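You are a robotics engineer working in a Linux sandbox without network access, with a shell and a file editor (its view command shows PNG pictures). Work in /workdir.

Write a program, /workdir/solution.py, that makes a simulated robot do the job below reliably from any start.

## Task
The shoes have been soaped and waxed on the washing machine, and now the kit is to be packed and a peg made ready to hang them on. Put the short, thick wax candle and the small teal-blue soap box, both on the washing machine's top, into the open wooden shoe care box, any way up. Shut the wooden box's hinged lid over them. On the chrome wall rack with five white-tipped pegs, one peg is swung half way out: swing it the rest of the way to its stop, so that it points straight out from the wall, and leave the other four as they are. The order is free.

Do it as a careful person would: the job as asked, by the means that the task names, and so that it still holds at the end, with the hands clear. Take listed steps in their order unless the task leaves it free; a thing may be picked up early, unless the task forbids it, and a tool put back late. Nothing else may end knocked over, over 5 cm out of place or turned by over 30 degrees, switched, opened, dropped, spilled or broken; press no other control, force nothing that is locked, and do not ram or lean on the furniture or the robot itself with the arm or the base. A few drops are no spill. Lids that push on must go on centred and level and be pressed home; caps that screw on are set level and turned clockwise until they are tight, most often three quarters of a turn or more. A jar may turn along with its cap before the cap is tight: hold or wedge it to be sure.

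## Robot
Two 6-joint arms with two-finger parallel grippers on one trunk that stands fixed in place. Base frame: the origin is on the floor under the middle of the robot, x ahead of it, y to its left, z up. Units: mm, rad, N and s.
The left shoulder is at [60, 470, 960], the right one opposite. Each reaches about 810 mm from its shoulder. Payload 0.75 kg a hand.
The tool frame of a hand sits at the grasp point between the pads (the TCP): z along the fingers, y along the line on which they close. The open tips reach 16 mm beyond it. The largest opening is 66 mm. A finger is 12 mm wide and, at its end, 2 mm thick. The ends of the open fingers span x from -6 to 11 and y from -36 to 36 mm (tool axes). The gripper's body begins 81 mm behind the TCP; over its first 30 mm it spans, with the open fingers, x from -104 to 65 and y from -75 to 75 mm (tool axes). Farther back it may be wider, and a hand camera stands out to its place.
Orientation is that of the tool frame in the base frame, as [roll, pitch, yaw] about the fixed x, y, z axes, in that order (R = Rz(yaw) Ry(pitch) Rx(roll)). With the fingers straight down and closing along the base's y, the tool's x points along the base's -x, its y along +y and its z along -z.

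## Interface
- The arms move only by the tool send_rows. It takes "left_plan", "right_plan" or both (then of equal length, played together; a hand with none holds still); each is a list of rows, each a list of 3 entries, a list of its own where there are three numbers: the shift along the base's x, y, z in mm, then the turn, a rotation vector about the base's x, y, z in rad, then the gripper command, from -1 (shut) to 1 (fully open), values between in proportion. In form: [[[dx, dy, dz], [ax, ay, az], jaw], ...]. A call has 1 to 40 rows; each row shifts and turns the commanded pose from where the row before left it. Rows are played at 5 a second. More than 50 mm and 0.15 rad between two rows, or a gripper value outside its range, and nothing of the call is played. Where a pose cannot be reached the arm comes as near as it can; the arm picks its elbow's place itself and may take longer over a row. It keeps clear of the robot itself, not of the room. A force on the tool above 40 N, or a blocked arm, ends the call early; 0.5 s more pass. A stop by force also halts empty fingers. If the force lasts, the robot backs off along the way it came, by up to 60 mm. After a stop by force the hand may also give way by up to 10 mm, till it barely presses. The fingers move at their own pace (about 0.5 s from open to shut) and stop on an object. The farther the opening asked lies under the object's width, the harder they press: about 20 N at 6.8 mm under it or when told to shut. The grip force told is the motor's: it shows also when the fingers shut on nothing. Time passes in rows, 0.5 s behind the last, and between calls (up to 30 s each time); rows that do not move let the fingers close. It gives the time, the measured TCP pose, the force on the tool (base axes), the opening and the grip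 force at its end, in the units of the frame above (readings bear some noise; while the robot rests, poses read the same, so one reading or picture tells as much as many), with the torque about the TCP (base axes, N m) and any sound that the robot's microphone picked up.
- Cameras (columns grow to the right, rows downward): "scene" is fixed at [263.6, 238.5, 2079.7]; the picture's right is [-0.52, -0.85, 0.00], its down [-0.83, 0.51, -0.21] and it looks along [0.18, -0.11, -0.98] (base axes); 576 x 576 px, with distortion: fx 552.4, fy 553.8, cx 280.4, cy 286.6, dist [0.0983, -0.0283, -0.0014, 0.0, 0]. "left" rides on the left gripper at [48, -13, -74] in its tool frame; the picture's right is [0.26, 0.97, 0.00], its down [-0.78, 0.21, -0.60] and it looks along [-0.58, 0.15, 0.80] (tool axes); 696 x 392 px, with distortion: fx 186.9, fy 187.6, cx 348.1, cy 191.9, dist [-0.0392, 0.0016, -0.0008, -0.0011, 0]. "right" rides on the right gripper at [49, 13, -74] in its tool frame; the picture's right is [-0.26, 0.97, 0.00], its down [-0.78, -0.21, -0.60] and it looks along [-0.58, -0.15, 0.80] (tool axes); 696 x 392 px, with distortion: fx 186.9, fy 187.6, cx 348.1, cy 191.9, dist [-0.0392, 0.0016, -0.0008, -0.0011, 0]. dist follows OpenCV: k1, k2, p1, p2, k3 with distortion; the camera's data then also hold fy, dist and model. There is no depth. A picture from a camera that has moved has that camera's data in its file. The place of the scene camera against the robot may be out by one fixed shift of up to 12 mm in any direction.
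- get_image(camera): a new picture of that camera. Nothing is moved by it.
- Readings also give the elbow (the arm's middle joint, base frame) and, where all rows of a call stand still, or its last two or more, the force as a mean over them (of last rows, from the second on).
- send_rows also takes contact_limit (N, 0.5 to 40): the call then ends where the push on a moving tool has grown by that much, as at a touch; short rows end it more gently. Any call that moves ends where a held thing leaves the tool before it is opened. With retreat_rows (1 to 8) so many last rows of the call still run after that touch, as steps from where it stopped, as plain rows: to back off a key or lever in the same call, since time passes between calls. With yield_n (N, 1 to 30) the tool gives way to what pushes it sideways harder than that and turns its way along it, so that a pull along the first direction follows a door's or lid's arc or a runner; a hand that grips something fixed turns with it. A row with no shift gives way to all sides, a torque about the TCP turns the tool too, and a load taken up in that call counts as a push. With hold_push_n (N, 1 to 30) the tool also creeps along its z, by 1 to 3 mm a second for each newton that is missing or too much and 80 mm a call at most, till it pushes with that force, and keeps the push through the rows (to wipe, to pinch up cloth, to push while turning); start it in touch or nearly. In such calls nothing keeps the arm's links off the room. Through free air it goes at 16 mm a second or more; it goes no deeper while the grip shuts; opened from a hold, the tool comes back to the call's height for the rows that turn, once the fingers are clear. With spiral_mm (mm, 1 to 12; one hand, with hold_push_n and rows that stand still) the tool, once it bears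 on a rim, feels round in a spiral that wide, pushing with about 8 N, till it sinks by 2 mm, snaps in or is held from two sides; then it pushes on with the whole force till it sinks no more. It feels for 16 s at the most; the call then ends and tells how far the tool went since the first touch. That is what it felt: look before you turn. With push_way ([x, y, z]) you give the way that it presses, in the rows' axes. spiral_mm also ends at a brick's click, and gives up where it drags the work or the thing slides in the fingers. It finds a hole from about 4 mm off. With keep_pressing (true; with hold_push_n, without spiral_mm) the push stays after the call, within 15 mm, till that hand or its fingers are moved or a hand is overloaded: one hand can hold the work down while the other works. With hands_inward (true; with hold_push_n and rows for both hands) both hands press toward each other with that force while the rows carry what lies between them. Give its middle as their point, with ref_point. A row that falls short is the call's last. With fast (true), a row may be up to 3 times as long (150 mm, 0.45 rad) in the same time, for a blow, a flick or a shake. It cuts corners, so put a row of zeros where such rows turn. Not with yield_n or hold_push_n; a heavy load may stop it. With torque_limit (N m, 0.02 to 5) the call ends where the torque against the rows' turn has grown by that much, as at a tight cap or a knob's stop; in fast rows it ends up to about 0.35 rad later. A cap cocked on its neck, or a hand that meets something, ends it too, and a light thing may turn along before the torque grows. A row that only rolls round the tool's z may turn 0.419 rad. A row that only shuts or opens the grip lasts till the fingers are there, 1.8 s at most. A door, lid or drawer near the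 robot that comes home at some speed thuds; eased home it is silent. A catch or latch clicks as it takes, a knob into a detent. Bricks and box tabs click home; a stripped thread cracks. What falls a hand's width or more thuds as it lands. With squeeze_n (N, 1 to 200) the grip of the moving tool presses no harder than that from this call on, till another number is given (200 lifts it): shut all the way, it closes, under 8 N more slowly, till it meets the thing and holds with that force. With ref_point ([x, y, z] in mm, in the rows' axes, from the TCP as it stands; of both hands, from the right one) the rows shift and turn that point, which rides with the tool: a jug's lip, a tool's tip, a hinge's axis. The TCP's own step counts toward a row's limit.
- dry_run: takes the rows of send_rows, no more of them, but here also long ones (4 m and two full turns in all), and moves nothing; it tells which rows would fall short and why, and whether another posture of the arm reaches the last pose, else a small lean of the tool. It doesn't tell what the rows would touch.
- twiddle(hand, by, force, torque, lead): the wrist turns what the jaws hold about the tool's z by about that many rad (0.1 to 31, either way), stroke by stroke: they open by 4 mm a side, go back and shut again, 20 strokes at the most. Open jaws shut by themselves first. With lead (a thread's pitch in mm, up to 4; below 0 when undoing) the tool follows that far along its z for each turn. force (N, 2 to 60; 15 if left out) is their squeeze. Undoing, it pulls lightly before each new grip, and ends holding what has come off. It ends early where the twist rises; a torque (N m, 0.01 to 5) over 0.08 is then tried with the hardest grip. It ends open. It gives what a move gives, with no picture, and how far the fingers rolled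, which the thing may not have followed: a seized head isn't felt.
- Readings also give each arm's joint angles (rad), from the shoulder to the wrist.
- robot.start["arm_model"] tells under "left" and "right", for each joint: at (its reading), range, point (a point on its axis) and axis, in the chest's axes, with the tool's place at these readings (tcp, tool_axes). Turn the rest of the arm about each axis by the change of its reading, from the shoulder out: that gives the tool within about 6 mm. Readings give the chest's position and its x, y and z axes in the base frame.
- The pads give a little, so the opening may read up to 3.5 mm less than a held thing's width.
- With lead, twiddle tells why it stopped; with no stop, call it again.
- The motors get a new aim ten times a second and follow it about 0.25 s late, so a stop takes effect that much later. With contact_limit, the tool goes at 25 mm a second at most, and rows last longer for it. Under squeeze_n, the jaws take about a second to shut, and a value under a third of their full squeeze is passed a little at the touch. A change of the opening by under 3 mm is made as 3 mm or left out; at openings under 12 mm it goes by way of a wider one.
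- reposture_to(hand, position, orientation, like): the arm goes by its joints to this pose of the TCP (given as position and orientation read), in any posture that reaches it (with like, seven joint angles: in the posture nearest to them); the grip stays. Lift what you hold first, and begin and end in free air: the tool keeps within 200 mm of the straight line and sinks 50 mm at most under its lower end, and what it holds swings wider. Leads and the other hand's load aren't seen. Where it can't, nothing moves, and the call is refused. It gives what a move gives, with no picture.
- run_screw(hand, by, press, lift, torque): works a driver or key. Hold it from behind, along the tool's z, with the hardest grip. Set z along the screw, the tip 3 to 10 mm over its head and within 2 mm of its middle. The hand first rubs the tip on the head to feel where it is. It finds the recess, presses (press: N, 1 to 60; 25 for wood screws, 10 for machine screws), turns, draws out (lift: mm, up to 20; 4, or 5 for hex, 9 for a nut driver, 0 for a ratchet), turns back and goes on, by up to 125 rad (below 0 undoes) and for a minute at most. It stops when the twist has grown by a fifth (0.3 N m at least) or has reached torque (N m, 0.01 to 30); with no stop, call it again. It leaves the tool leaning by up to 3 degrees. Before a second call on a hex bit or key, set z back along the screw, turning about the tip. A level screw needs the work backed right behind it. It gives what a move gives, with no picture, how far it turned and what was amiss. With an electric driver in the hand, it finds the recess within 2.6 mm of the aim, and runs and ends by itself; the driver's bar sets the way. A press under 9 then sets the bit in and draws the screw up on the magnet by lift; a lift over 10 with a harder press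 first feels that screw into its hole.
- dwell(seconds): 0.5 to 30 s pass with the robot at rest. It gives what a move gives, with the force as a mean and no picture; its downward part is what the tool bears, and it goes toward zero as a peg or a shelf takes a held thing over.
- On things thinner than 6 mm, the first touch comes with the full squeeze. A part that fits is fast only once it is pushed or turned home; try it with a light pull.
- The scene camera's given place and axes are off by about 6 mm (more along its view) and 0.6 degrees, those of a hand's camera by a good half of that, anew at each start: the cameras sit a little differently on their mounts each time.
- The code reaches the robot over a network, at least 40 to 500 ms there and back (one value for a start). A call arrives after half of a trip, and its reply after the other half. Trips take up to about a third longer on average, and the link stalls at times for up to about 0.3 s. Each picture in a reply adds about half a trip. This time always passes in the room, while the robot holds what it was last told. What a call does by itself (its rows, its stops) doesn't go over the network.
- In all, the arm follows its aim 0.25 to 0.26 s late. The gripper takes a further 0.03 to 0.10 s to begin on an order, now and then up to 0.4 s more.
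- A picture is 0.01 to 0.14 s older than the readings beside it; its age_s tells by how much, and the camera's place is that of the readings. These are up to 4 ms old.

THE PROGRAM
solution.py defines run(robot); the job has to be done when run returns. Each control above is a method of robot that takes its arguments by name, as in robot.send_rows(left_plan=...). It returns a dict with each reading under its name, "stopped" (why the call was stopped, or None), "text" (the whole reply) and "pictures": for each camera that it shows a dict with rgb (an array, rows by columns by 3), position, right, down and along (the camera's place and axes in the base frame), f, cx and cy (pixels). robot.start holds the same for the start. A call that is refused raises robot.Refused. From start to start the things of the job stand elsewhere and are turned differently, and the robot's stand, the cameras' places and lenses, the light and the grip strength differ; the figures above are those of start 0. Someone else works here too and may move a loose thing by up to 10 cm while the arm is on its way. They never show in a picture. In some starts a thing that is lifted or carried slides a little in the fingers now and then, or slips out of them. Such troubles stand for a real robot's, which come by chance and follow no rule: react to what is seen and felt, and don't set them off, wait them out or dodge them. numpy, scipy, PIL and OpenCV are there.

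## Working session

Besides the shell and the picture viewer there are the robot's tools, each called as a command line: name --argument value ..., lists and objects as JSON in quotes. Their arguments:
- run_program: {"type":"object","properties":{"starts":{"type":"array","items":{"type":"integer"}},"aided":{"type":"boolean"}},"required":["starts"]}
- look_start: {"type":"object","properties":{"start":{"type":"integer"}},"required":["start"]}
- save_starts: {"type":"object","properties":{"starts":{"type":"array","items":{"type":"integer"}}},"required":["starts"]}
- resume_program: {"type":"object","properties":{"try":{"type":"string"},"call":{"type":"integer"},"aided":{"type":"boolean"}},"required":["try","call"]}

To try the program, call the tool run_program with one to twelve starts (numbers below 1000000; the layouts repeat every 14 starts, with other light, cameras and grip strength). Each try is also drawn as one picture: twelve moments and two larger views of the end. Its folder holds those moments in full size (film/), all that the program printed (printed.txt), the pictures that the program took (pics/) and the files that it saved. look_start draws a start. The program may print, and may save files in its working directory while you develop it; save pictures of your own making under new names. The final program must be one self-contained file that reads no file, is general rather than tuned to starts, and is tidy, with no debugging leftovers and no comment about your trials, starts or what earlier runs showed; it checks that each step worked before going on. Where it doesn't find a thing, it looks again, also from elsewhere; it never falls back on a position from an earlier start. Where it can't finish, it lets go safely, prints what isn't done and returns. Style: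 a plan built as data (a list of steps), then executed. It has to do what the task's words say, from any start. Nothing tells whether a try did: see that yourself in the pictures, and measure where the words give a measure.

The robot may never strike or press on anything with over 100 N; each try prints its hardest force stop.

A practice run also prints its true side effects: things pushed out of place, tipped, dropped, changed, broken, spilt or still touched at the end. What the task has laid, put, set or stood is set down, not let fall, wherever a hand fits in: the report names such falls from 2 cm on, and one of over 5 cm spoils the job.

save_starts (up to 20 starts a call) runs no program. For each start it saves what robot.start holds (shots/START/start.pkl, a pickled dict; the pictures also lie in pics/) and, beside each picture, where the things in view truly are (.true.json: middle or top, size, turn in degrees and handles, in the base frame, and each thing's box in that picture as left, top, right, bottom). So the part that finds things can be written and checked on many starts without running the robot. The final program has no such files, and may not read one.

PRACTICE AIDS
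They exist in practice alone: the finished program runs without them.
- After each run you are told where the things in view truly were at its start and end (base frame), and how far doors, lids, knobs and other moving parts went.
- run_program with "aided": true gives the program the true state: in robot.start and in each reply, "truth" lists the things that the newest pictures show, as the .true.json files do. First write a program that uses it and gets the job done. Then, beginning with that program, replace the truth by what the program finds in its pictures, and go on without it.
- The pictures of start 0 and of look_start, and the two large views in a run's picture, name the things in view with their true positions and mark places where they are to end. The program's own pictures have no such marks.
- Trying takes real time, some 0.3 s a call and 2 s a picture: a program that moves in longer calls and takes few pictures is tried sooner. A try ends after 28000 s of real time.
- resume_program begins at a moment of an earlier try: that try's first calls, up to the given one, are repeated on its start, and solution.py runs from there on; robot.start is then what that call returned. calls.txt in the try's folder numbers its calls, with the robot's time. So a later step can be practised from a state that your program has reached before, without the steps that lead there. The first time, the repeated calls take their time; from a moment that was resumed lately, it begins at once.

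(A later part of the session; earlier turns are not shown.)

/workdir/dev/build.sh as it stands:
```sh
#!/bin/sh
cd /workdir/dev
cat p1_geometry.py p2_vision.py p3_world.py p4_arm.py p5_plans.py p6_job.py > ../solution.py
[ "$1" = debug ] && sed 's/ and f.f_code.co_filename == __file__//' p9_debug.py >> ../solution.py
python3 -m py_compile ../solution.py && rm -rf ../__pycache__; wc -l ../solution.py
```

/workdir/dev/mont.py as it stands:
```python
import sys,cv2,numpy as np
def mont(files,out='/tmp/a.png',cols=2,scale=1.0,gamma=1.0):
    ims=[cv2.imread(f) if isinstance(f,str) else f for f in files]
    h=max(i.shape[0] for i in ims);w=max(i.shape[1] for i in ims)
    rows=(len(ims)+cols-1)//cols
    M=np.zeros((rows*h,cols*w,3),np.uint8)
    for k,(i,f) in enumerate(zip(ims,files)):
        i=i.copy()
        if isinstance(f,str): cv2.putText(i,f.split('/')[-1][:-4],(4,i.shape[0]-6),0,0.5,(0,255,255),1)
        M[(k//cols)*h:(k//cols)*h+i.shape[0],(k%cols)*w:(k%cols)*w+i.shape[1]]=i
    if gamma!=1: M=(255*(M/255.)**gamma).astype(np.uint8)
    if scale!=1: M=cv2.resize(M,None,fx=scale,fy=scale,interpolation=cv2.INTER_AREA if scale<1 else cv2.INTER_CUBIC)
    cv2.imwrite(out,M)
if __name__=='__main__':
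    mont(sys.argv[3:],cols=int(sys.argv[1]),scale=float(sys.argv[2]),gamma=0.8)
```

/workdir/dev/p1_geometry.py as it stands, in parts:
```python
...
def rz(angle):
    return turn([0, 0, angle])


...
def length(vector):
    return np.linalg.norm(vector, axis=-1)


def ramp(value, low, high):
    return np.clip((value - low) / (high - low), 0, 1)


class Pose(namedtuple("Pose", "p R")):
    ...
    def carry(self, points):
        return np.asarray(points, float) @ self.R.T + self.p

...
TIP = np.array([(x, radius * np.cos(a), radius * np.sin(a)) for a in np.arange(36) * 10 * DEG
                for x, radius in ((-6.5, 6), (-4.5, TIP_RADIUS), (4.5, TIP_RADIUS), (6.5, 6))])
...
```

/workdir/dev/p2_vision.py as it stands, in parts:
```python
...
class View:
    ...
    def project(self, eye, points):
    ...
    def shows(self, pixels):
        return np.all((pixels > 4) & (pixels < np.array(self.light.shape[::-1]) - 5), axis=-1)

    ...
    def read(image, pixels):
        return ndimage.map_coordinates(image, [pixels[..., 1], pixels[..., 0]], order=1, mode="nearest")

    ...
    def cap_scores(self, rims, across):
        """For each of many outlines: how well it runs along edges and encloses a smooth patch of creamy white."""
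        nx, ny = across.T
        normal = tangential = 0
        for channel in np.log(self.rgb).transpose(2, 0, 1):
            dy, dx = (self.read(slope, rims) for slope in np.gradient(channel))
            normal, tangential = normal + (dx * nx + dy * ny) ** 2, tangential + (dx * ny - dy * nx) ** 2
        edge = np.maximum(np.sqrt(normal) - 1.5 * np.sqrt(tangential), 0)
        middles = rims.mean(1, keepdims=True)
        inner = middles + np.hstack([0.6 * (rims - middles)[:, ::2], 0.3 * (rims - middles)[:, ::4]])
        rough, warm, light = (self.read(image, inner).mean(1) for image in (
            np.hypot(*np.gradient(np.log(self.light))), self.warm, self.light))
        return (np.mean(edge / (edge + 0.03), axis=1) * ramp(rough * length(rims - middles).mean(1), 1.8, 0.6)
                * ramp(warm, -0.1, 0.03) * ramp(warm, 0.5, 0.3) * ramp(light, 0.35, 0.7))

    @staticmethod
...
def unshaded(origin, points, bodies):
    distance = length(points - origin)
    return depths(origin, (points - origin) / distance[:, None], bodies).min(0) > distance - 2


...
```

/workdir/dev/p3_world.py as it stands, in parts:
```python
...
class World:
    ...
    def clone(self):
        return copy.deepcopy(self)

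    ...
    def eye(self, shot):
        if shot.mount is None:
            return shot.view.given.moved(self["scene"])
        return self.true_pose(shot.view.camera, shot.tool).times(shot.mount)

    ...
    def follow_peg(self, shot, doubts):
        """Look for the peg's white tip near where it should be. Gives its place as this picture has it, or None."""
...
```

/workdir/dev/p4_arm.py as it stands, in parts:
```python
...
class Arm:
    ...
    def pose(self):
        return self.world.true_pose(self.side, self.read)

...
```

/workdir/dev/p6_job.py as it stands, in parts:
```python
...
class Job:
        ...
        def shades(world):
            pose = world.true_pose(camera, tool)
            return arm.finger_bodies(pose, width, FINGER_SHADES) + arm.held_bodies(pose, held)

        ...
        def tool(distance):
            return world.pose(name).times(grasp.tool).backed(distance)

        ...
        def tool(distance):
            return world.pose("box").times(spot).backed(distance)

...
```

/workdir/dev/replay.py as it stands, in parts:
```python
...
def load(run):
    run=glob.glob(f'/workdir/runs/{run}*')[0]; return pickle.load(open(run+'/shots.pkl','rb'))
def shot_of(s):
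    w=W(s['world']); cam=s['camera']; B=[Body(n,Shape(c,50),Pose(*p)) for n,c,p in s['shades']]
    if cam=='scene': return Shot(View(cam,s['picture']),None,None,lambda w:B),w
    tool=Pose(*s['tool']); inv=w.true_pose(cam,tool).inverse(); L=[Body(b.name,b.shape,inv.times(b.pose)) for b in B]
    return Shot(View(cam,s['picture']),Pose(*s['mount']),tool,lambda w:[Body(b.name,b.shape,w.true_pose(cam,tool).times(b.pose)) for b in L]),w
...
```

```bash
cd /workdir/dev; cat p6_job.py; cat pegev.py pegev2.py sum.py
```

```text
# ---------------------------------------------------------------- the job

THINGS = ("soap", "candle")
# High poses from which the left hand overlooks the work: x, y, z, yaw and lean. The right hand's mirror them.
LOOKOUTS = [(320, 350, 1215, -35, 25), (300, 260, 1240, -15, 40), (400, 330, 1160, -90, 0), (360, 220, 1190, -30, 5),
            (380, 400, 1080, 0, 0), (490, 380, 1130, -90, 10), (390, 120, 1170, 60, 25), (330, 470, 1100, -60, 0)]
LID_SHUT, PEG_HOME = 4 * DEG, 1.2 * DEG  # how near to their stops they must be seen
TOUCH = 10.0  # the growth of force, in N, that counts as a touch


class Job:
    """The steps of the job. Each one checks its own result and raises Trouble if that is not as it should be."""

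    def __init__(self, robot):
        self.robot, self.world = robot, World()
        self.arms = {side: Arm(robot, self.world, side) for side in ("left", "right")}
        self.arm = self.arms["left"]
        self.seen, self.taken_from, self.swing_sense = set(), None, None

    # ---- looking

    def shoot(self, camera, picture=None):
        view = View(camera, picture or self.robot.get_image(camera=camera)["pictures"][camera])
        if camera == "scene":
            bodies = [body for arm in self.arms.values() for body in arm.link_bodies(arm.joints)
                      + arm.finger_bodies(arm.pose, arm.width, FINGER_SHADES) + arm.held_bodies(arm.pose, arm.held)]
            return Shot(view, None, None, lambda world: bodies)
        arm = self.arms[camera]
        tool, width, held = view.given.times(arm.given_mount.inverse()), arm.width, arm.held

        def shades(world):
            pose = world.true_pose(camera, tool)
            return arm.finger_bodies(pose, width, FINGER_SHADES) + arm.held_bodies(pose, held)

        return Shot(view, arm.mount, tool, shades)

    def look(self, camera=None, sought=None, picture=None):
        shot = self.shoot(camera or self.arm.side, picture)
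        loose = [name for name in THINGS if not (self.arm.held and self.arm.held.name == name)]
        self.seen = self.world.observe(shot, ["box"] + loose * bool(self.world["lid"] > 60 * DEG), sought)
        return shot

    def sees(self, name, camera=None):
        self.look(camera, sought=name)
        return name in self.seen

    def lookouts(self):
        """Take the hand to one lookout after another."""
        arm = self.arm
        for x, y, z, yaw, lean in LOOKOUTS:
            pose = arm.leaned(Pose(np.array([x, -arm.sense * y, z], float), rz(-arm.sense * yaw * DEG) @ FINGERS_DOWN),
                              lean * DEG)
            q = arm.raised(pose, z)
            if q is not None and arm.room_at(q, FULL_OPENING, arm.held) >= ROOMY:
                arm.travel(arm.pose_at(q))
                yield

    def locate(self, name):
        """Look for a thing from here, from above and from the lookouts. Tells whether it was found."""
        return (self.sees(name) or self.sees(name, "scene")
                or any(self.sees(name) for _ in self.lookouts()) or self.sees(name, "scene"))

    def find_box(self):
        if not self.world.known:
            self.look("scene", picture=self.robot.start["pictures"]["scene"])
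        if "box" in self.world.known:
            self.use(min(self.arms.values(), key=lambda arm: length(arm.shoulder - self.world.pose("box").p)))
        require(self.locate("box"), "the wooden box is nowhere to be seen")

    def find_peg(self):
        overview, shots = self.look("scene"), [self.look()]
        for _ in self.lookouts():
            shots.append(self.look())
            if len(shots) > 3:
                overview = self.look("scene")
            if self.world.find_peg([overview] + shots[-3:]):
                self.swing_sense = -np.sign(self.world["peg"][3])
                return
        raise Trouble("no peg is seen to stand away from the wall")

    # ---- packing

    def pack(self, name):
        require(not self.arm.held or self.arm.held.name == name, "the hand is not free")
        if not self.arm.held:
            require(name in self.world.sure or self.locate(name), f"the {name} is nowhere to be seen")
            if self.is_packed(name):
                return
            self.pick(name)
        self.stow(name)
        self.locate(name)
        require(self.is_packed(name), f"the {name} is not in the box")

    def is_packed(self, name):
        return name in self.world.known and self.world.over_box(self.world.pose(name).p)

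    def pick(self, name):
        arm, world = self.arm, self.world

        def tool(distance):
            return world.pose(name).times(grasp.tool).backed(distance)

        def in_line(distance):
            miss = arm.pose.to(tool(distance))
            return length(miss[:3]) < 28 and length(miss[3:]) < 12 * DEG

        for _ in range(4):
            grasp = plan_grasp(arm, name)
            planned_room = grasp_room(arm, grasp, SNUG)
            hover = next((d for d in (80, 110, 150, 190, 230) if arm.room(tool(d), grasp.opening) >= ROOMY), 80)
            arm.travel(tool(hover), grasp.opening)
            require(self.locate(name), f"the {name} is nowhere to be seen")
            if self.is_packed(name):
                raise Trouble(f"the {name} is in the box already")
            if in_line(hover) and grasp_room(arm, grasp, SNUG) > max(planned_room - 3, 0):
                break
        else:
            raise Trouble(f"the {name} does not stay where it was seen")
        for distance in [80] * (hover > 120) + [40]:
            arm.settle(tool(hover), 6)
            arm.slide(tool(distance))
            require(self.sees(name) and in_line(distance), f"the {name} is no longer under the hand")
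            hover = distance
        arm.settle(tool(hover), 3)
        arm.slide(tool(0), 12)
        require(arm.settle(tool(0), 2.5) < 7, f"the hand does not get down over the {name}")
        self.look()
        require(length(arm.pose.p - tool(0).p) < 12, f"the {name} is no longer between the fingers")
        self.taken_from = tool(0)
        arm.set_opening(0)
        require(grasp.widths[0] < arm.width < grasp.widths[1], f"the fingers did not close on the {name}")
        arm.held = grasp.held
        world.forget(name)
        arm.slide(self.taken_from.backed(80), 15)

    def stow(self, name):
        arm, world = self.arm, self.world
        opening = min(arm.width + RELEASE_SLACK + 2, FULL_OPENING)
        leave_room = not any(map(self.is_packed, THINGS))

        def tool(distance):
            return world.pose("box").times(spot).backed(distance)

        for _ in range(4):
            spot = plan_spot(arm, opening, leave_room)
            planned_room = spot_room(arm, spot, opening)
            arm.travel(tool(SPOT_HOVER))
            require(any([self.sees("box", "scene"), self.sees("box")]) or self.locate("box"), "the wooden box is not seen")
            miss = arm.pose.to(tool(SPOT_HOVER))
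            if length(miss[:3]) < 28 and length(miss[3:]) < 12 * DEG and spot_room(arm, spot, opening) > max(planned_room - 4, 0):
                break
        else:
            raise Trouble("the wooden box does not stay where it was seen")
        arm.settle(tool(SPOT_HOVER), 4)
        arm.slide(tool(40))
        arm.settle(tool(40), 3)
        self.set_down(tool(0), opening)
        arm.slide(tool(SPOT_HOVER))

    def set_down(self, tool, opening):
        """Lower the held thing till it stands, and let go of it."""
        arm, world = self.arm, self.world
        name = arm.held.name
        touched = arm.play([tool.backed(16)], 10)
        for _ in range(3):
            if not touched and arm.pose.p[2] - tool.p[2] > 4:
                arm.aim = arm.read
                touched = arm.play([tool.backed(-2)], 5, contact_limit=TOUCH)
        require(arm.pose.p[2] - tool.p[2] < 22, f"the {name} does not go all the way down")
        thing, rest = arm.pose.times(arm.held.pose), world.rests[name]
        arm.held = None
        arm.set_opening(opening)
        world.plant(name, np.r_[thing.p[:2], bearing((thing.R @ rest.T)[:, 0]), BOX_FLOOR * world.over_box(thing.p)], rest)

    # ---- the lid

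    def shut_lid(self):
        arm, world = self.arm, self.world
        require("box" in self.seen or self.locate("box"), "the wooden box is not seen")
        poses = plan_lid(arm)
        arm.travel(poses[0], 0)
        arm.settle(poses[0], 5)
        if not arm.play(poses[1:], 14):
            arm.creep([poses[-1].shifted(-depth * UP) for depth in np.arange(1, 25) * CREEP_STEP], 4)
        arm.aim = arm.read
        _, across, up = world.lid_at(0).local(arm.pose.carry(FINGERTIP))
        pressed_to = np.arctan2(up - LID_THICKNESS, -across)
        world.plant("lid", np.clip(pressed_to, 0, world["lid"]))
        arm.slide(arm.pose.backed(70))
        arm.set_opening(FULL_OPENING)
        require(any(world.find_lid(self.shoot(arm.side)) for _ in self.lookouts()), "the lid is not seen")
        require(max(pressed_to, world["lid"]) < LID_SHUT, "the lid is not shut")

    # ---- the peg

    def swing_peg(self):
        require(not self.arm.held, "the hand is not free")
        short, stuck = self.peg_shortfall(), False
        for _ in self.arms:
            if short > PEG_HOME and not stuck:
                plans = [(arm, *plan_swing(arm, self.swing_sense)) for arm in self.arms.values()]
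                arm, style, span = max(plans, key=lambda plan: plan[2])
                require(span > PEG_HOME, "neither hand can swing the peg any farther")
                self.use(arm)
                self.take_peg(style)
                held_up = self.carry_peg(style, span)
                self.leave_peg()
                before, short = short, self.peg_shortfall()
                stuck = held_up and before - PEG_HOME < short < PEG_STOP + PEG_HOME
        require(short <= PEG_HOME or stuck, "the peg is not at its stop")

    def peg_shortfall(self):
        """By how much the peg is seen to be short of its stop."""
        if not self.world.measure_peg(self.shoot("scene")):
            self.park()
            require(self.world.measure_peg(self.shoot("scene")), "the peg is not seen")
        return PEG_STOP - self.swing_sense * self.world["peg"][3]

    def take_peg(self, style):
        arm, world, sightings = self.arm, self.world, 0
        arm.travel(peg_grasp(arm, style).backed(PEG_HOVER))
        for distance in (0.6 * PEG_HOVER, 0.25 * PEG_HOVER, 0):
            sightings += world.follow_peg(self.shoot(arm.side), [4 if sightings else 15] * 3) is not None
            require(arm.solve(peg_grasp(arm, style)) is not None, "the peg is out of reach")
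            arm.slide(peg_grasp(arm, style).backed(distance))
            arm.settle(peg_grasp(arm, style).backed(distance), 4)
        arm.set_opening(0)
        if not PEG_RADIUS < arm.width < 3 * TIP_RADIUS:
            self.leave_peg()
            raise Trouble("the fingers did not close on the peg")

    def carry_peg(self, style, span):
        """Swing the gripped peg: briskly till it is nearly straight, then step by step. Tells whether it was held up."""
        arm, world, sense = self.arm, self.world, self.swing_sense
        pivot = world.pose("peg").carry([PEG_LENGTH, 0, 0])
        start = arm.pose.carry(PAD) - pivot
        brisk, step = np.clip(-sense * world["peg"][3] - 2 * DEG, 0, span), CREEP_STEP / PEG_LENGTH

        def arc(angles):
            return [peg_grasp(arm, style, sense * angle) for angle in angles]

        held_up = arm.play(arc(np.linspace(0, brisk, 20)), 14) or arm.creep(arc(np.arange(brisk + step, span, step)), 8)
        world.swing_peg(bearing(rz(-bearing(start)) @ (arm.pose.carry(PAD) - pivot)))
        return bool(held_up)

    def leave_peg(self):
        """Open and draw off along the rod, where a touch would not turn it; a little upwards, as the arm sags."""
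        arm, peg = self.arm, self.world.pose("peg")
        arm.set_opening(FULL_OPENING)
        here = arm.pose.shifted(UP * (peg.p[2] - arm.pose.p[2] + 12))
        for distance in (20, 45, 95):
            arm.aim = arm.read
            arm.slide(here.shifted(-distance * peg.R[:, 0]))

    # ---- the hands

    def use(self, arm):
        if arm is not self.arm:
            self.park()
            self.arm = arm

    def park(self):
        arm = self.arm
        self.let_go()
        if length(arm.read.p - arm.home.p) > 30:
            arm.travel(self.world.true_pose(arm.side, arm.home))
        require(arm.room_at(arm.joints) >= ROOMY, "the hand is not clear")

    def let_go(self):
        """Put a held thing back where it was taken from."""
        arm = self.arm
        if arm.held:
            arm.travel(self.taken_from.backed(80))
            arm.settle(self.taken_from.backed(80), 4)
            self.set_down(self.taken_from, FULL_OPENING)
            arm.slide(self.taken_from.backed(80))

    def recover(self):
        """After trouble: open an empty hand and draw it back."""
        self.seen = set()
        if not self.arm.held:
            self.arm.set_opening(min(max(self.arm.opening, self.arm.width + 16), FULL_OPENING))
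        self.arm.withdraw()

    def attempt(self, action, *arguments):
        try:
            action(self, *arguments)
            return True
        except (Trouble, self.robot.Refused) as trouble:
            print(f"Trouble: {trouble}.")
            return False


Step = namedtuple("Step", "name goal action arguments needs attempts")

PLAN = [
    Step("box found", "find the wooden box", Job.find_box, (), (), 2),
    Step("peg found", "find the peg that is half way out", Job.find_peg, (), (), 2),
    Step("soap packed", "put the soap box into the wooden box", Job.pack, ("soap",), ("box found",), 6),
    Step("candle packed", "put the candle into the wooden box", Job.pack, ("candle",), ("box found",), 6),
    Step("lid shut", "shut the lid", Job.shut_lid, (), ("soap packed", "candle packed"), 3),
    Step("peg out", "swing the peg out to its stop", Job.swing_peg, (), ("peg found",), 3),
    Step("hands clear", "take the hands clear", Job.park, (), (), 3),
]


def run(robot):
    job, done = Job(robot), set()
    for step in PLAN:
        for _ in range(step.attempts * done.issuperset(step.needs)):
            if job.attempt(step.action, *step.arguments):
                done.add(step.name)
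                break
            job.attempt(Job.recover)
        job.attempt(Job.let_go)
    left_undone = [step.goal for step in PLAN if step.name not in done]
    print("Not done: " + "; ".join(left_undone) + "." if left_undone else "All done.")
from replay import *
S=pickle.load(open('/tmp/pegset.pkl','rb')); rows=[]
for s in S:
    shot,w=shot_of(s); t=s['truth']['second towel arm']; h=(t['now']-90)*DEG
    tip=np.array(t['pivot'])-350*rz(h)[:,0]; view=shot.view; eye=w.eye(shot)
    peg=Pose(tip,rz(h)); cap=peg.carry(TIP)
    if not unshaded(eye.p,peg.p[None],shot.shades(w))[0]: print(s['run'],s['n'],'shaded'); continue
    across = np.array([rz(a)[:2, 0] for a in np.arange(32) * np.pi / 16])
    rim, sight = cap[(view.project(eye, cap) @ across.T).argmax(0)], peg.p - eye.p
    sideways = np.linalg.svd(sight[None])[2][1:]
    offsets = np.mgrid[-48:48.1:1.2, -48:48.1:1.2].reshape(2, -1).T @ sideways
    shifts = np.vstack([(sight + offsets) * depth - sight for depth in (0.9, 1.0, 1.1)])
    rims = view.project(eye, (rim + shifts[:, None]).reshape(-1, 3)).reshape(len(shifts), -1, 2)
    sc = view.cap_scores(rims, across).reshape(3,-1).max(0)
    b=sc.argmax(); far=length(offsets-offsets[b])>9
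    rows.append((sc[b],f"{s['run']} {s['n']} now{t['now']:.0f} best{sc[b]:.2f} off{length(offsets[b]):.0f} second{sc[far].max():.2f} off{length(offsets[far][sc[far].argmax()]):.0f}"))
rows.sort(); print(len(rows)); [print(r[1]) for r in rows[:16]]; print([round(r[0],2) for r in rows[16:]])
from replay import *
S=pickle.load(open('/tmp/pegset.pkl','rb'))
def parts(self,rims,across):
    nx, ny = across.T
    normal = tangential = 0
    for channel in np.log(self.rgb).transpose(2, 0, 1):
        dy, dx = (self.read(slope, rims) for slope in np.gradient(channel))
        normal, tangential = normal + (dx * nx + dy * ny) ** 2, tangential + (dx * ny - dy * nx) ** 2
    edge = np.maximum(np.sqrt(normal) - 1.5 * np.sqrt(tangential), 0)
    middles = rims.mean(1, keepdims=True)
    inner = middles + np.hstack([0.6 * (rims - middles)[:, ::2], 0.3 * (rims - middles)[:, ::4]])
    rough, warm, light = (self.read(image, inner).mean(1) for image in (np.hypot(*np.gradient(np.log(self.light))), self.warm, self.light))
    return np.c_[np.mean(edge / (edge + 0.03), axis=1), rough * length(rims - middles).mean(1), warm, light]
np.set_printoptions(precision=2)
allp=[]
for s in S:
    shot,w=shot_of(s); t=s['truth']['second towel arm']; h=(t['now']-90)*DEG
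    tip=np.array(t['pivot'])-350*rz(h)[:,0]; view=shot.view; eye=w.eye(shot)
    peg=Pose(tip,rz(h)); cap=peg.carry(TIP)
    across = np.array([rz(a)[:2, 0] for a in np.arange(32) * np.pi / 16])
    rim, sight = cap[(view.project(eye, cap) @ across.T).argmax(0)], peg.p - eye.p
    sideways = np.linalg.svd(sight[None])[2][1:]
    offsets = np.mgrid[-12:12.1:1.2, -12:12.1:1.2].reshape(2, -1).T @ sideways
    rims = view.project(eye, (rim + offsets[:, None]).reshape(-1, 3)).reshape(len(offsets), -1, 2)
    sc = view.cap_scores(rims, across); P=parts(view,rims,across); b=(P[:,0]*ramp(P[:,3],.3,1.2)*ramp(P[:,1],2.5,.6)).argmax()
    allp.append(P[b])
    if sc.max()<0.56: print(s['run'],s['n'],f'{sc.max():.2f} {sc[b]:.2f}',P[b],offsets[b].round(0))
print(np.percentile(allp,[0,5,50,95,100],axis=0))
import sys,re,glob
for d in sorted(sum((glob.glob(f'/workdir/runs/{a}*') for a in sys.argv[1:]),[])):
    o=[];z=None;lid=None
    for l in open(d+'/trace.txt'):
        m=re.search(r'(set_opening<pick|set_down<stow|creep<shut_lid|creep<carry_peg) \d+ \[(.*?)\] lag \[(.*?)\].*F \[(.*?)\] w (\S+) ?(.*)',l)
        if m:
            p=list(map(float,m[2].split())); lag=list(map(float,m[3].split())); F=list(map(float,m[4].split()))
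            if 'pick' in m[1]: z=p[2]
            elif 'stow' in m[1]: o.append(f'[{p[2]-z-6:.0f} lag{lag[2]:.0f} F{F[2]:.0f}{" STOP" if "stopped" in m[6] else ""}]')
            elif 'lid' in m[1]: lid=f'lidF{F[2]:.0f}'
        m=re.search(r'find_lid \((\w+), np.float64\((.*?)\)',l)
        if m: o.append(f'{lid} {m[2]}')
        m=re.search(r'measure_peg \((\w+).*\), np.float64\((.*?)\), .*, (\S+)\)',l)
        if m and m[3]!='45.0': o.append(f'peg {m[1][0]} {m[2]}/{m[3]}')
        if 'TROUBLE' in l: o.append(l.strip())
        if re.search('thud|click|crack',l): o.append('SOUND@'+l.split()[0])
        if 'stopped' in l and 'set_down' not in l: o.append('stop@'+' '.join(l.split()[0:4:3]))
    print(d.split('/')[-1],*o)
```

```bash
cd /workdir/dev; ./build.sh debug; echo BEFORE; python3 pegev.py; sed -i 's/ramp(warm, -0.1, 0.03) \* ramp(warm, 0.5, 0.3)/ramp(warm, -0.15, -0.04) * ramp(warm, 0.5, 0.3)/' p2_vision.py; ./build.sh debug; echo AFTER; python3 pegev.py
```

```text
1561 ../solution.py
BEFORE
82
013_start1 132 now95 best0.42 off3 second0.21 off43
013_start1 93 now45 best0.45 off14 second0.42 off23
013_start1 134 now95 best0.46 off3 second0.22 off43
013_start1 135 now95 best0.47 off3 second0.22 off43
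010_start39 73 now45 best0.52 off5 second0.34 off39
009_start19 71 now45 best0.55 off9 second0.33 off17
012_start53 75 now45 best0.55 off4 second0.35 off22
010_start26 124 now95 best0.55 off4 second0.03 off6
011_start41 76 now45 best0.56 off2 second0.32 off16
010_start36 82 now45 best0.57 off4 second0.27 off11
011_start44 78 now45 best0.58 off5 second0.32 off18
009_start15 72 now45 best0.58 off4 second0.31 off11
010_start27 72 now45 best0.58 off1 second0.30 off22
010_start26 76 now45 best0.58 off6 second0.31 off23
009_start20 89 now45 best0.58 off10 second0.28 off18
011_start40 67 now45 best0.58 off4 second0.27 off14
[np.float64(0.59), np.float64(0.6), np.float64(0.6), np.float64(0.61), np.float64(0.61), np.float64(0.62), np.float64(0.62), np.float64(0.62), np.float64(0.62), np.float64(0.62), np.float64(0.64), np.float64(0.65), np.float64(0.65), np.float64(0.65), np.float64(0.65), np.float64(0.66), np.float64(0.67), np.float64(0.68), np.float64(0.68), np.float64(0.69), np.float64(0.69), np.float64(0.7), np.float64(0.73), np.float64(0.73), np.float64(0.75), np.float64(0.76), np.float64(0.77), np.float64(0.77), np.float64(0.78), np.float64(0.79), np.float64(0.79), np.float64(0.79), np.float64(0.79), np.float64(0.8), np.float64(0.8), np.float64(0.81), np.float64(0.81), np.float64(0.81), np.float64(0.81), np.float64(0.81), np.float64(0.82), np.float64(0.82), np.float64(0.82), np.float64(0.83), np.float64(0.83), np.float64(0.85), np.float64(0.85), np.float64(0.85), np.float64(0.86), np.float64(0.86), np.float64(0.86), np.float64(0.87), np.float64(0.87), np.float64(0.87), np.float64(0.87), np.float64(0.87), np.float64(0.88), np.float64(0.89), np.float64(0.91), np.float64(0.91), np.float64(0.91), np.float64(0.91), np.float64(0.93), np.float64(0.93), np.float64(0.93), np.float64(0.94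)]
1561 ../solution.py
AFTER
82
013_start1 93 now45 best0.53 off14 second0.51 off4
011_start44 78 now45 best0.58 off5 second0.38 off40
009_start15 72 now45 best0.58 off4 second0.34 off14
010_start27 72 now45 best0.58 off1 second0.39 off21
011_start41 76 now45 best0.60 off2 second0.39 off17
012_start53 75 now45 best0.61 off6 second0.40 off22
009_start19 71 now45 best0.61 off11 second0.34 off17
010_start39 73 now45 best0.61 off5 second0.41 off39
011_start40 67 now45 best0.62 off4 second0.35 off14
010_start36 82 now45 best0.63 off4 second0.37 off39
012_start52 73 now45 best0.64 off5 second0.41 off14
010_start37 78 now45 best0.65 off4 second0.29 off18
011_start43 67 now45 best0.66 off5 second0.36 off16
011_start31 70 now45 best0.66 off6 second0.37 off26
009_start24 79 now45 best0.67 off3 second0.37 off35
010_start31 44 now45 best0.67 off6 second0.38 off24
[np.float64(0.67), np.float64(0.68), np.float64(0.68), np.float64(0.69), np.float64(0.7), np.float64(0.7), np.float64(0.72), np.float64(0.75), np.float64(0.75), np.float64(0.76), np.float64(0.77), np.float64(0.77), np.float64(0.78), np.float64(0.79), np.float64(0.8), np.float64(0.82), np.float64(0.82), np.float64(0.83), np.float64(0.83), np.float64(0.86), np.float64(0.86), np.float64(0.87), np.float64(0.88), np.float64(0.88), np.float64(0.88), np.float64(0.88), np.float64(0.88), np.float64(0.89), np.float64(0.89), np.float64(0.89), np.float64(0.9), np.float64(0.9), np.float64(0.9), np.float64(0.9), np.float64(0.9), np.float64(0.9), np.float64(0.91), np.float64(0.91), np.float64(0.91), np.float64(0.91), np.float64(0.91), np.float64(0.91), np.float64(0.91), np.float64(0.91), np.float64(0.91), np.float64(0.91), np.float64(0.91), np.float64(0.91), np.float64(0.91), np.float64(0.91), np.float64(0.91), np.float64(0.91), np.float64(0.91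), np.float64(0.91), np.float64(0.91), np.float64(0.91), np.float64(0.92), np.float64(0.92), np.float64(0.92), np.float64(0.92), np.float64(0.93), np.float64(0.93), np.float64(0.93), np.float64(0.94), np.float64(0.94), np.float64(0.95)]
```

```bash
cd /workdir/dev; cat replay.py dbg3.py p9_debug.py pegset.py
```

```text
exec(''.join(open('/workdir/dev/'+f).read() for f in ['p1_geometry.py','p2_vision.py','p3_world.py','p4_arm.py','p5_plans.py']))
import pickle,sys,glob
from mont import mont
np.set_printoptions(precision=1,suppress=True,linewidth=200)
def W(d):
    w=World(); w.__dict__.update(copy.deepcopy(d)); return w
def load(run):
    run=glob.glob(f'/workdir/runs/{run}*')[0]; return pickle.load(open(run+'/shots.pkl','rb'))
def shot_of(s):
    w=W(s['world']); cam=s['camera']; B=[Body(n,Shape(c,50),Pose(*p)) for n,c,p in s['shades']]
    if cam=='scene': return Shot(View(cam,s['picture']),None,None,lambda w:B),w
    tool=Pose(*s['tool']); inv=w.true_pose(cam,tool).inverse(); L=[Body(b.name,b.shape,inv.times(b.pose)) for b in B]
    return Shot(View(cam,s['picture']),Pose(*s['mount']),tool,lambda w:[Body(b.name,b.shape,w.true_pose(cam,tool).times(b.pose)) for b in L]),w
def paint(s,shot,worlds):
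    im=np.ascontiguousarray((255*(np.asarray(s['picture']['rgb'])[:,:,::-1]/255.)**0.75).astype(np.uint8))
    for w,col in zip(worlds,[(0,0,255),(0,255,0)]):
        for n in('box','soap','candle'):
            if n in w.known:
                for p in w.outline(shot,n)[2]: cv2.circle(im,tuple(p.round().astype(int)),1,col,-1)
        if 'peg' in w.known:
            for p in shot.view.project(w.eye(shot),w.pose('peg').carry([[d,0,0] for d in range(0,351,35)])): cv2.circle(im,tuple(p.round().astype(int)),2,col,1)
    cv2.putText(im,f"{s['n']} {s['camera']}",(4,im.shape[0]-6),0,0.6,(0,255,255),1)
    return im
if __name__=='__main__':
    S=load(sys.argv[1]); ims=[]
    for s in S:
        if str(s['n']) in sys.argv[2:]:
            shot,w=shot_of(s); im=paint(s,shot,[w]+([W(s['after'])] if 'after' in s else []))
            ims.append(im if im.shape[0]<400 else cv2.resize(im,(392,392),interpolation=cv2.INTER_AREA))
    mont(ims,cols=2)
import sys
from replay import *
S=load(sys.argv[1]); ims=[]
for s in S:
    if str(s['n']) in sys.argv[2:]:
        shot,w=shot_of(s); v=shot.view; eye=w.eye(shot); tip=w['peg'][:3].copy()
        im=np.ascontiguousarray(np.asarray(s['picture']['rgb'])[:,:,::-1]); k=4
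        e=v.project(eye,tip)[0]; w2=w.clone(); r=w2.follow_peg(shot,(6,6,6))
        print(s['n'],s['camera'],'exp',e,'dist',length(tip-eye.p),'res',r,'after',w2['peg'][:3],'hand',w[s['camera']][:3],w2[s['camera']][:3],w[s['camera']][3:]/DEG,w2[s['camera']][3:]/DEG,'sd',np.sqrt(np.diag(w.spread))[SLOTS['peg']])
        im=cv2.resize(im,None,fx=k,fy=k,interpolation=cv2.INTER_CUBIC)
        def mark(p,c): cv2.circle(im,tuple(((p+0.5)*k-0.5).round().astype(int)),4,c,1)
        for p in v.project(eye,w.pose('peg').carry([[d,0,0] for d in range(0,351,22)])): mark(p,(0,0,255))
        if r is not None: mark(v.project(w2.eye(shot),r)[0],(255,0,0))
        for p in v.project(w2.eye(shot),w2.pose('peg').carry([[d,0,0] for d in range(0,351,22)])): mark(p,(0,255,0))
        x,y=(e*k).astype(int); x=np.clip(x,300,im.shape[1]-300); y=np.clip(y,200,im.shape[0]-200)
        ims.append(im[y-200:y+200,x-300:x+300])
mont(ims,cols=2)


# ---------------------------------------------------------------- DEBUG
import pickle as _pickle, time as _time, traceback as _tb
np.set_printoptions(precision=1, suppress=True, linewidth=200)
_LOG, _SHOTS, _TRUTH, _MOVES = open("trace.txt", "w"), [], {}, []
_NAMES = {"soap": "laundry soap box", "candle": "pillar candle", "box": "shoe care box"}
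_T0 = _time.process_time()
def _say(*a): print(*a, file=_LOG, flush=True)
class _Spy:
    def __init__(s, robot): s.r, s.start, s.Refused, s.n = robot, robot.start, robot.Refused, 0; s.note(robot.start)
    def note(s, r):
        for t in r.get("truth") or []: _TRUTH[t["name"]] = t
    def send_rows(s, **k):
        s.n += 1; s.last = s.r.send_rows(**k); _MOVES.append((s.n, k, {a: b for a, b in s.last.items() if a not in ('pictures', 'truth')})); return s.last
    def get_image(s, **k):
        s.n += 1; r = s.r.get_image(**k); s.note(r); s.pic = r["pictures"][k["camera"]]; return r
_send = Arm.send
def _send2(self, rows, aim, **o):
    import sys
    f, who = sys._getframe(1), []
    while f and len(who) < 4:
        if f.f_code.co_name not in ("play", "follow", "slide", "attempt", "run", "_run2") and f.f_code.co_filename == __file__: who.append(f.f_code.co_name)
        f = f.f_back
    st = _send(self, rows, aim, **o); r = self.robot.last; m = aim.to(self.read)
    extra = [l for l in r["text"].split("\n") if l and not l.startswith(("left", "right", "chest", "t:"))]
    _say(self.robot.n, f"t{r['t']:.0f}", self.side[0], "<".join(who[:2]), len(rows), self.pose.p.round(0), "lag", m[:3], m[3:] / DEG, "F", np.array(r[self.side + "_force"]).round(0), "w", self.width, st or "", *extra)
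    return st
Arm.send = _send2
_shoot = Job.shoot
def _shoot2(self, camera, picture=None):
    shot = _shoot(self, camera, picture)
    arm = self.arms.get(camera)
    _SHOTS.append(dict(n=self.robot.n, camera=camera, picture=picture or self.robot.pic, world=self.world.clone(), mount=shot.mount, tool=shot.tool, shades=shot.shades(self.world), truth=dict(_TRUTH)))
    return shot
Job.shoot = _shoot2
_look = Job.look
def _look2(self, *a, **k):
    shot = _look(self, *a, **k); w = self.world; s = ""
    _SHOTS[-1]["after"] = w.clone()
    for n in ("box",) + THINGS:
        if n in w.known:
            s += f" {n}{'+' if n in self.seen else '-'}{w.clone().fit(shot, n, (3,)):.2f}"
            s += f"{w[n][:2] - _TRUTH[_NAMES[n]]['centre'][:2]}" if _NAMES[n] in _TRUTH else f"{w[n][:2].round(0)}"
            if n != "box" and w.rests[n][2, 2] < 0.5: s += "LYING"
    _say(self.robot.n, "LOOK", shot.view.camera, f"top{w['top']:.0f} lid{w['lid'] / DEG:.0f}" + s, f"cpu{_time.process_time() - _T0:.0f}")
    return shot
Job.look = _look2
def _wrap(cls, name, show):
    f = getattr(cls, name)
    def g(self, *a, **k):
        r = f(self, *a, **k); _say("  ", name, show(self, r)); return r
    setattr(cls, name, g)
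_wrap(World, "measure_peg", lambda s, r: (r, s["peg"][:3], round(s["peg"][3] / DEG, 1), round(getattr(s, "dbg", -1), 2), _TRUTH.get("second towel arm", {}).get("now")))
_wrap(Job, "find_peg", lambda s, r: (s.world["peg"][:3], round(s.world["peg"][3] / DEG, 1)))
_wrap(Job, "carry_peg", lambda s, r: (r, s.world["peg"][:3], round(s.world["peg"][3] / DEG, 1)))
_wrap(World, "follow_peg", lambda s, r: r)
_wrap(World, "find_lid", lambda s, r: (r, round(s["lid"] / DEG, 1)))
_attempt = Job.attempt
def _attempt2(self, action, *a):
    r = _attempt(self, action, *a)
    if not r: _say("TROUBLE in", action.__name__, a); print("  at call", self.robot.n)
    return r
Job.attempt = _attempt2
_run = run
def run(robot):
    try: _run(_Spy(robot))
    finally:
        for s in _SHOTS:
            for k in ("world", "after"):
                if k in s: s[k] = s[k].__dict__
            for k in ("mount", "tool"): s[k] = s[k] and tuple(s[k])
            s["shades"] = [(b.name, b.shape.corners, tuple(b.pose)) for b in s["shades"]]
            s["picture"] = {k: v for k, v in s["picture"].items()}
        _pickle.dump(({a: b for a, b in robot.start.items() if a not in ("pictures", "truth")}, _MOVES), open("moves.pkl", "wb"))
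        _pickle.dump(_SHOTS, open("shots.pkl", "wb"))
from replay import *
import os
out=[]
for d in sorted(glob.glob('/workdir/runs/009*')+glob.glob('/workdir/runs/01*')):
    S=pickle.load(open(d+'/shots.pkl','rb'))
    for s in S:
        if s['camera']=='scene' and 'after' not in s and 'second towel arm' in s['truth']:
            s['run']=os.path.basename(d); out.append(s)
pickle.dump(out,open('/tmp/pegset.pkl','wb')); print(len(out)); print(out[0]['truth']['second towel arm'])
```

```bash
cd /workdir/dev; cat > pegev3.py <<'E'
from replay import *
import os
rows=[]
for d in sorted(glob.glob('/workdir/runs/01[123]*')):
    S=pickle.load(open(d+'/shots.pkl','rb'))
    for s in S:
        if s['camera']!='scene' and 'after' not in s and 'peg' in s['world']['known']:
            shot,w=shot_of(s); view,eye,peg=shot.view,w.eye(shot),w.pose('peg')
            if length(eye.p-peg.p)>260 or shot.tool.R[2,2]<-0.5: continue
            cap=peg.carry(TIP)
            if not view.shows(view.project(eye, cap)).all() or not unshaded(eye.p, peg.p[None], shot.shades(w))[0]: continue
            across = np.array([rz(a)[:2, 0] for a in np.arange(32) * np.pi / 16])
            rim, sight = cap[(view.project(eye, cap) @ across.T).argmax(0)], peg.p - eye.p
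            sideways = np.linalg.svd(sight[None])[2][1:]
            offsets = np.mgrid[-48:48.1:1.2, -48:48.1:1.2].reshape(2, -1).T @ sideways
            shifts = np.vstack([(sight + offsets) * depth - sight for depth in (0.9, 1.0, 1.1)])
            rims = view.project(eye, (rim + shifts[:, None]).reshape(-1, 3)).reshape(len(shifts), -1, 2)
            sc = (view.cap_scores(rims, across)* np.tile(1 - (length(offsets) / 90) ** 2, 3)).reshape(3,-1).max(0)
            b=sc.argmax(); far=length(offsets-offsets[b])>9
            rows.append((sc[b],f"{os.path.basename(d)} {s['n']} {s['camera']} d{length(sight):.0f} best{sc[b]:.2f} off{length(offsets[b]):.0f} second{sc[far].max():.2f} off{length(offsets[far][sc[far].argmax()]):.0f}",sc[far].max(),length(offsets[b])))
rows.sort(); print(len(rows)); [print(r[1]) for r in rows[:12]]; print([float(round(r[0],2)) for r in rows[12:]]); print(sorted(float(round(r[2],2)) for r in rows)[-15:]); print(sorted(round(r[3]) for r in rows)[-15:])
E
python3 pegev3.py; python3 dbg3.py 013_start1 93
```

```text
81
012_start49 79 left d90 best0.42 off1 second0.39 off12
011_start44 85 left d94 best0.43 off2 second0.39 off13
011_start43 69 left d169 best0.50 off23 second0.46 off22
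012_start52 80 left d93 best0.52 off1 second0.33 off40
011_start41 82 left d98 best0.52 off2 second0.38 off23
011_start48 85 left d97 best0.52 off1 second0.35 off20
013_start1 95 left d173 best0.52 off27 second0.49 off32
011_start31 75 left d132 best0.53 off1 second0.45 off24
012_start59 102 left d130 best0.53 off1 second0.49 off33
013_start9 103 left d122 best0.54 off1 second0.42 off30
012_start51 90 left d94 best0.54 off1 second0.39 off21
012_start58 69 left d94 best0.54 off2 second0.44 off27
[0.55, 0.55, 0.55, 0.56, 0.56, 0.57, 0.57, 0.57, 0.57, 0.58, 0.58, 0.59, 0.59, 0.59, 0.6, 0.6, 0.6, 0.6, 0.6, 0.6, 0.61, 0.61, 0.61, 0.62, 0.62, 0.62, 0.62, 0.62, 0.63, 0.64, 0.64, 0.64, 0.64, 0.64, 0.65, 0.65, 0.65, 0.65, 0.65, 0.65, 0.65, 0.65, 0.66, 0.66, 0.66, 0.66, 0.66, 0.66, 0.67, 0.67, 0.67, 0.67, 0.68, 0.68, 0.68, 0.69, 0.69, 0.7, 0.7, 0.7, 0.7, 0.7, 0.71, 0.71, 0.72, 0.73, 0.73, 0.74, 0.77]
[0.47, 0.47, 0.47, 0.47, 0.48, 0.49, 0.49, 0.49, 0.49, 0.49, 0.5, 0.5, 0.5, 0.51, 0.52]
[10, 11, 12, 17, 18, 22, 23, 23, 26, 27, 28, 28, 28, 28, 32]
93 scene exp [427.9 322.8] dist 981.2674907660629 res [ 562.1  195.1 1175.4] after [ 561.7  194.6 1175.3] hand [ 9.6  3.5 21.8] [ 9.3  3.2 21.7] [-0.  -0.4 -0. ] [-0.  -0.4  0. ] sd [5.6 5.4 4.2 0. ]
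```

View /tmp/a.png

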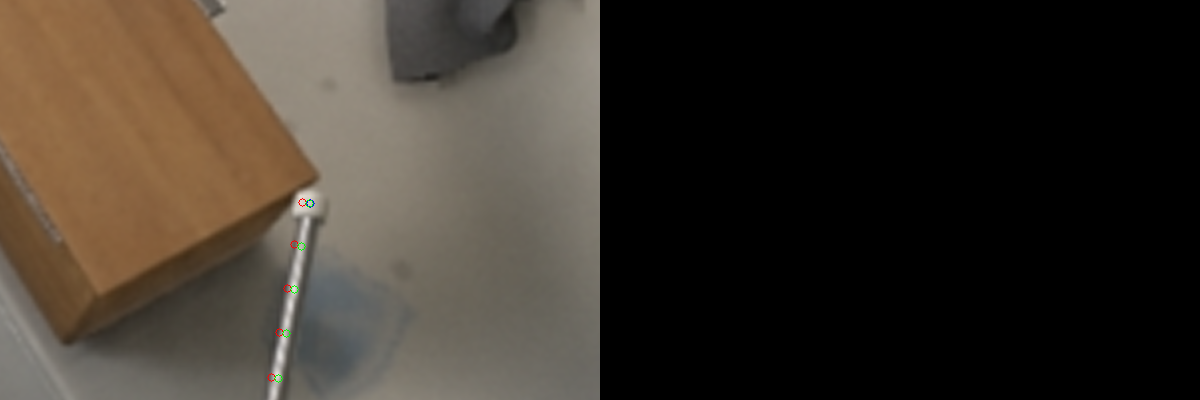

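```bash
cd /workdir/dev; cat > pegev4.py <<'E'
from replay import *
import os
ims=[]
for d in sorted(glob.glob('/workdir/runs/01[123]*')):
    S=pickle.load(open(d+'/shots.pkl','rb'))
    for s in S:
        if s['camera']!='scene' and 'after' not in s and 'peg' in s['world']['known']:
            shot,w=shot_of(s); view,eye,peg=shot.view,w.eye(shot),w.pose('peg')
            if length(eye.p-peg.p)>260 or shot.tool.R[2,2]<-0.5: continue
            w2=w.clone(); r=w2.follow_peg(shot,(15,15,15))
            if r is None: print(d,s['n'],None); continue
            e=view.project(eye,peg.p)[0]; f=view.project(w2.eye(shot),r)[0]
            off=length(e-f)*length(eye.p-peg.p)/187
            if off>13:
                im=np.ascontiguousarray(np.asarray(s['picture']['rgb'])[:,:,::-1]); k=2
                im=cv2.resize(im,None,fx=k,fy=k,interpolation=cv2.INTER_CUBIC)
                cv2.circle(im,tuple((e*k).astype(int)),3,(0,0,255),1); cv2.circle(im,tuple((f*k).astype(int)),3,(0,255,0),1)
                x,y=(e*k).astype(int); x=np.clip(x,150,im.shape[1]-150); y=np.clip(y,120,im.shape[0]-120)
                c=im[y-120:y+120,x-150:x+150].copy(); cv2.putText(c,f"{os.path.basename(d)} {s['n']} {s['camera'][0]}",(2,12),0,0.45,(0,255,255),1); ims.append(c)
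mont(ims,cols=4)
E
python3 pegev4.py
```

```text
(no output)
```

View /tmp/a.png

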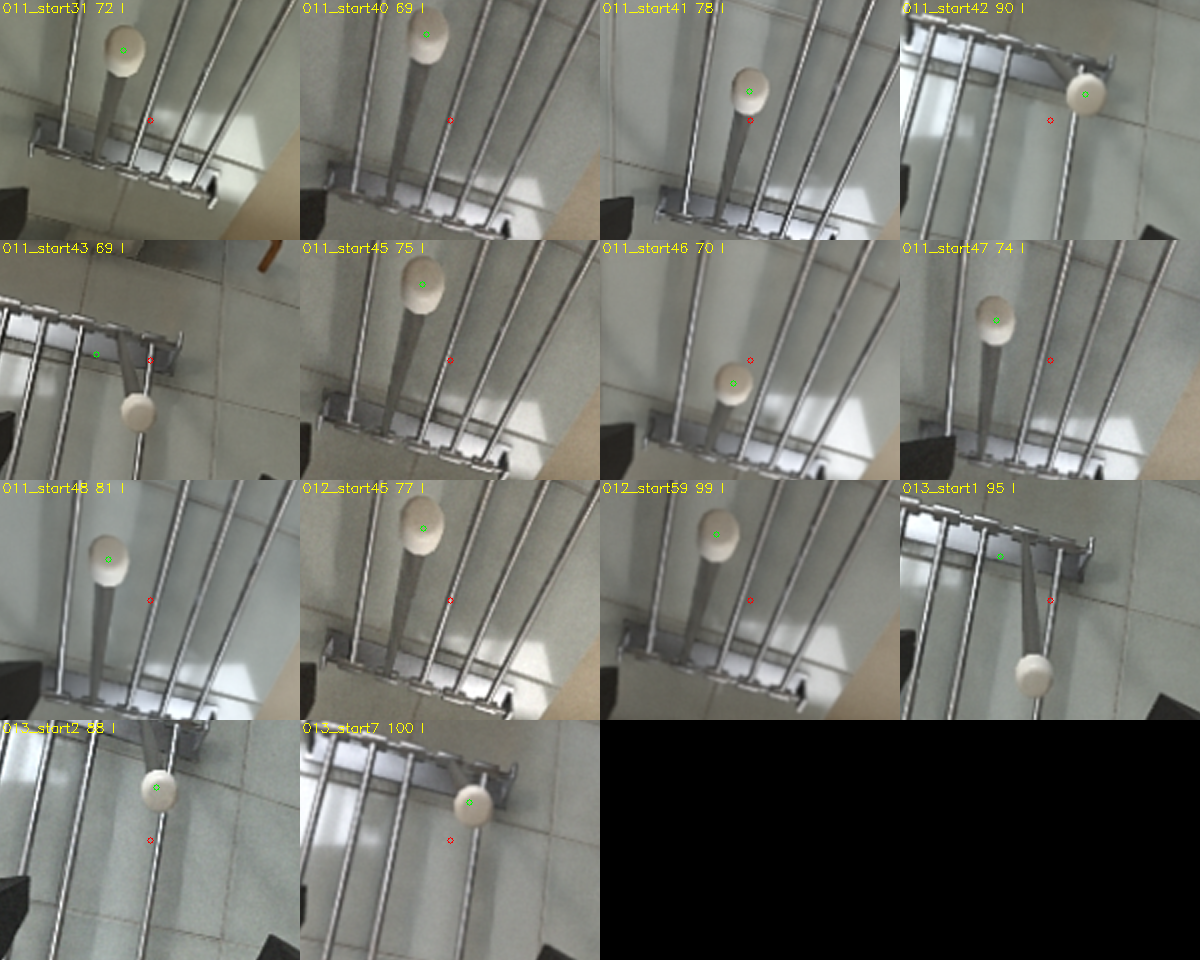

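```bash
cd /workdir/dev; cat > /tmp/e20.py <<'E'
import re
p='/workdir/dev/p2_vision.py'; s=open(p).read()
old='''        return (np.mean(edge / (edge + 0.03), axis=1) * ramp(rough * length(rims - middles).mean(1), 1.8, 0.6)
                * ramp(warm, -0.15, -0.04) * ramp(warm, 0.5, 0.3) * ramp(light, 0.35, 0.7))
'''
new='''        cream = -0.04 if self.camera == "scene" else 0.03  # from above, the lit top looks plain white
        return (np.mean(edge / (edge + 0.03), axis=1) * ramp(rough * length(rims - middles).mean(1), 1.8, 0.6)
                * ramp(warm - cream, -0.12, 0) * ramp(warm, 0.5, 0.3) * ramp(light, 0.35, 0.7))
'''
assert old in s; open(p,'w').write(s.replace(old,new))
E
python3 /tmp/e20.py; ./build.sh debug; python3 pegev.py | head -6; python3 pegev3.py; python3 pegev4.py
```

```text
1562 ../solution.py
82
013_start1 93 now45 best0.53 off14 second0.51 off4
011_start44 78 now45 best0.58 off5 second0.38 off40
009_start15 72 now45 best0.58 off4 second0.34 off14
010_start27 72 now45 best0.58 off1 second0.39 off21
011_start41 76 now45 best0.60 off2 second0.39 off17
81
011_start31 118 right d92 best0.42 off3 second0.24 off17
012_start49 79 left d90 best0.42 off1 second0.36 off22
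011_start31 116 right d129 best0.43 off1 second0.26 off18
011_start44 85 left d94 best0.43 off2 second0.37 off22
011_start31 113 right d174 best0.45 off8 second0.26 off37
011_start45 117 right d100 best0.46 off2 second0.26 off30
011_start43 69 left d169 best0.46 off22 second0.32 off27
012_start58 104 right d132 best0.47 off3 second0.25 off18
011_start45 115 right d137 best0.48 off2 second0.26 off14
012_start45 119 right d100 best0.49 off2 second0.28 off30
013_start1 95 left d173 best0.49 off32 second0.36 off23
012_start45 114 right d182 best0.49 off5 second0.22 off42
[0.49, 0.49, 0.49, 0.5, 0.5, 0.52, 0.52, 0.52, 0.53, 0.53, 0.53, 0.53, 0.54, 0.54, 0.54, 0.55, 0.55, 0.55, 0.56, 0.56, 0.57, 0.57, 0.57, 0.57, 0.58, 0.58, 0.59, 0.59, 0.59, 0.6, 0.6, 0.6, 0.6, 0.6, 0.61, 0.61, 0.61, 0.62, 0.62, 0.62, 0.62, 0.62, 0.64, 0.64, 0.64, 0.64, 0.65, 0.65, 0.65, 0.65, 0.65, 0.66, 0.66, 0.66, 0.66, 0.66, 0.66, 0.67, 0.67, 0.67, 0.68, 0.68, 0.69, 0.7, 0.7, 0.7, 0.7, 0.71, 0.74]
[0.31, 0.32, 0.32, 0.32, 0.32, 0.33, 0.33, 0.33, 0.35, 0.36, 0.36, 0.36, 0.36, 0.37, 0.44]
[10, 11, 12, 17, 18, 22, 22, 23, 26, 28, 28, 28, 28, 32, 32]
```

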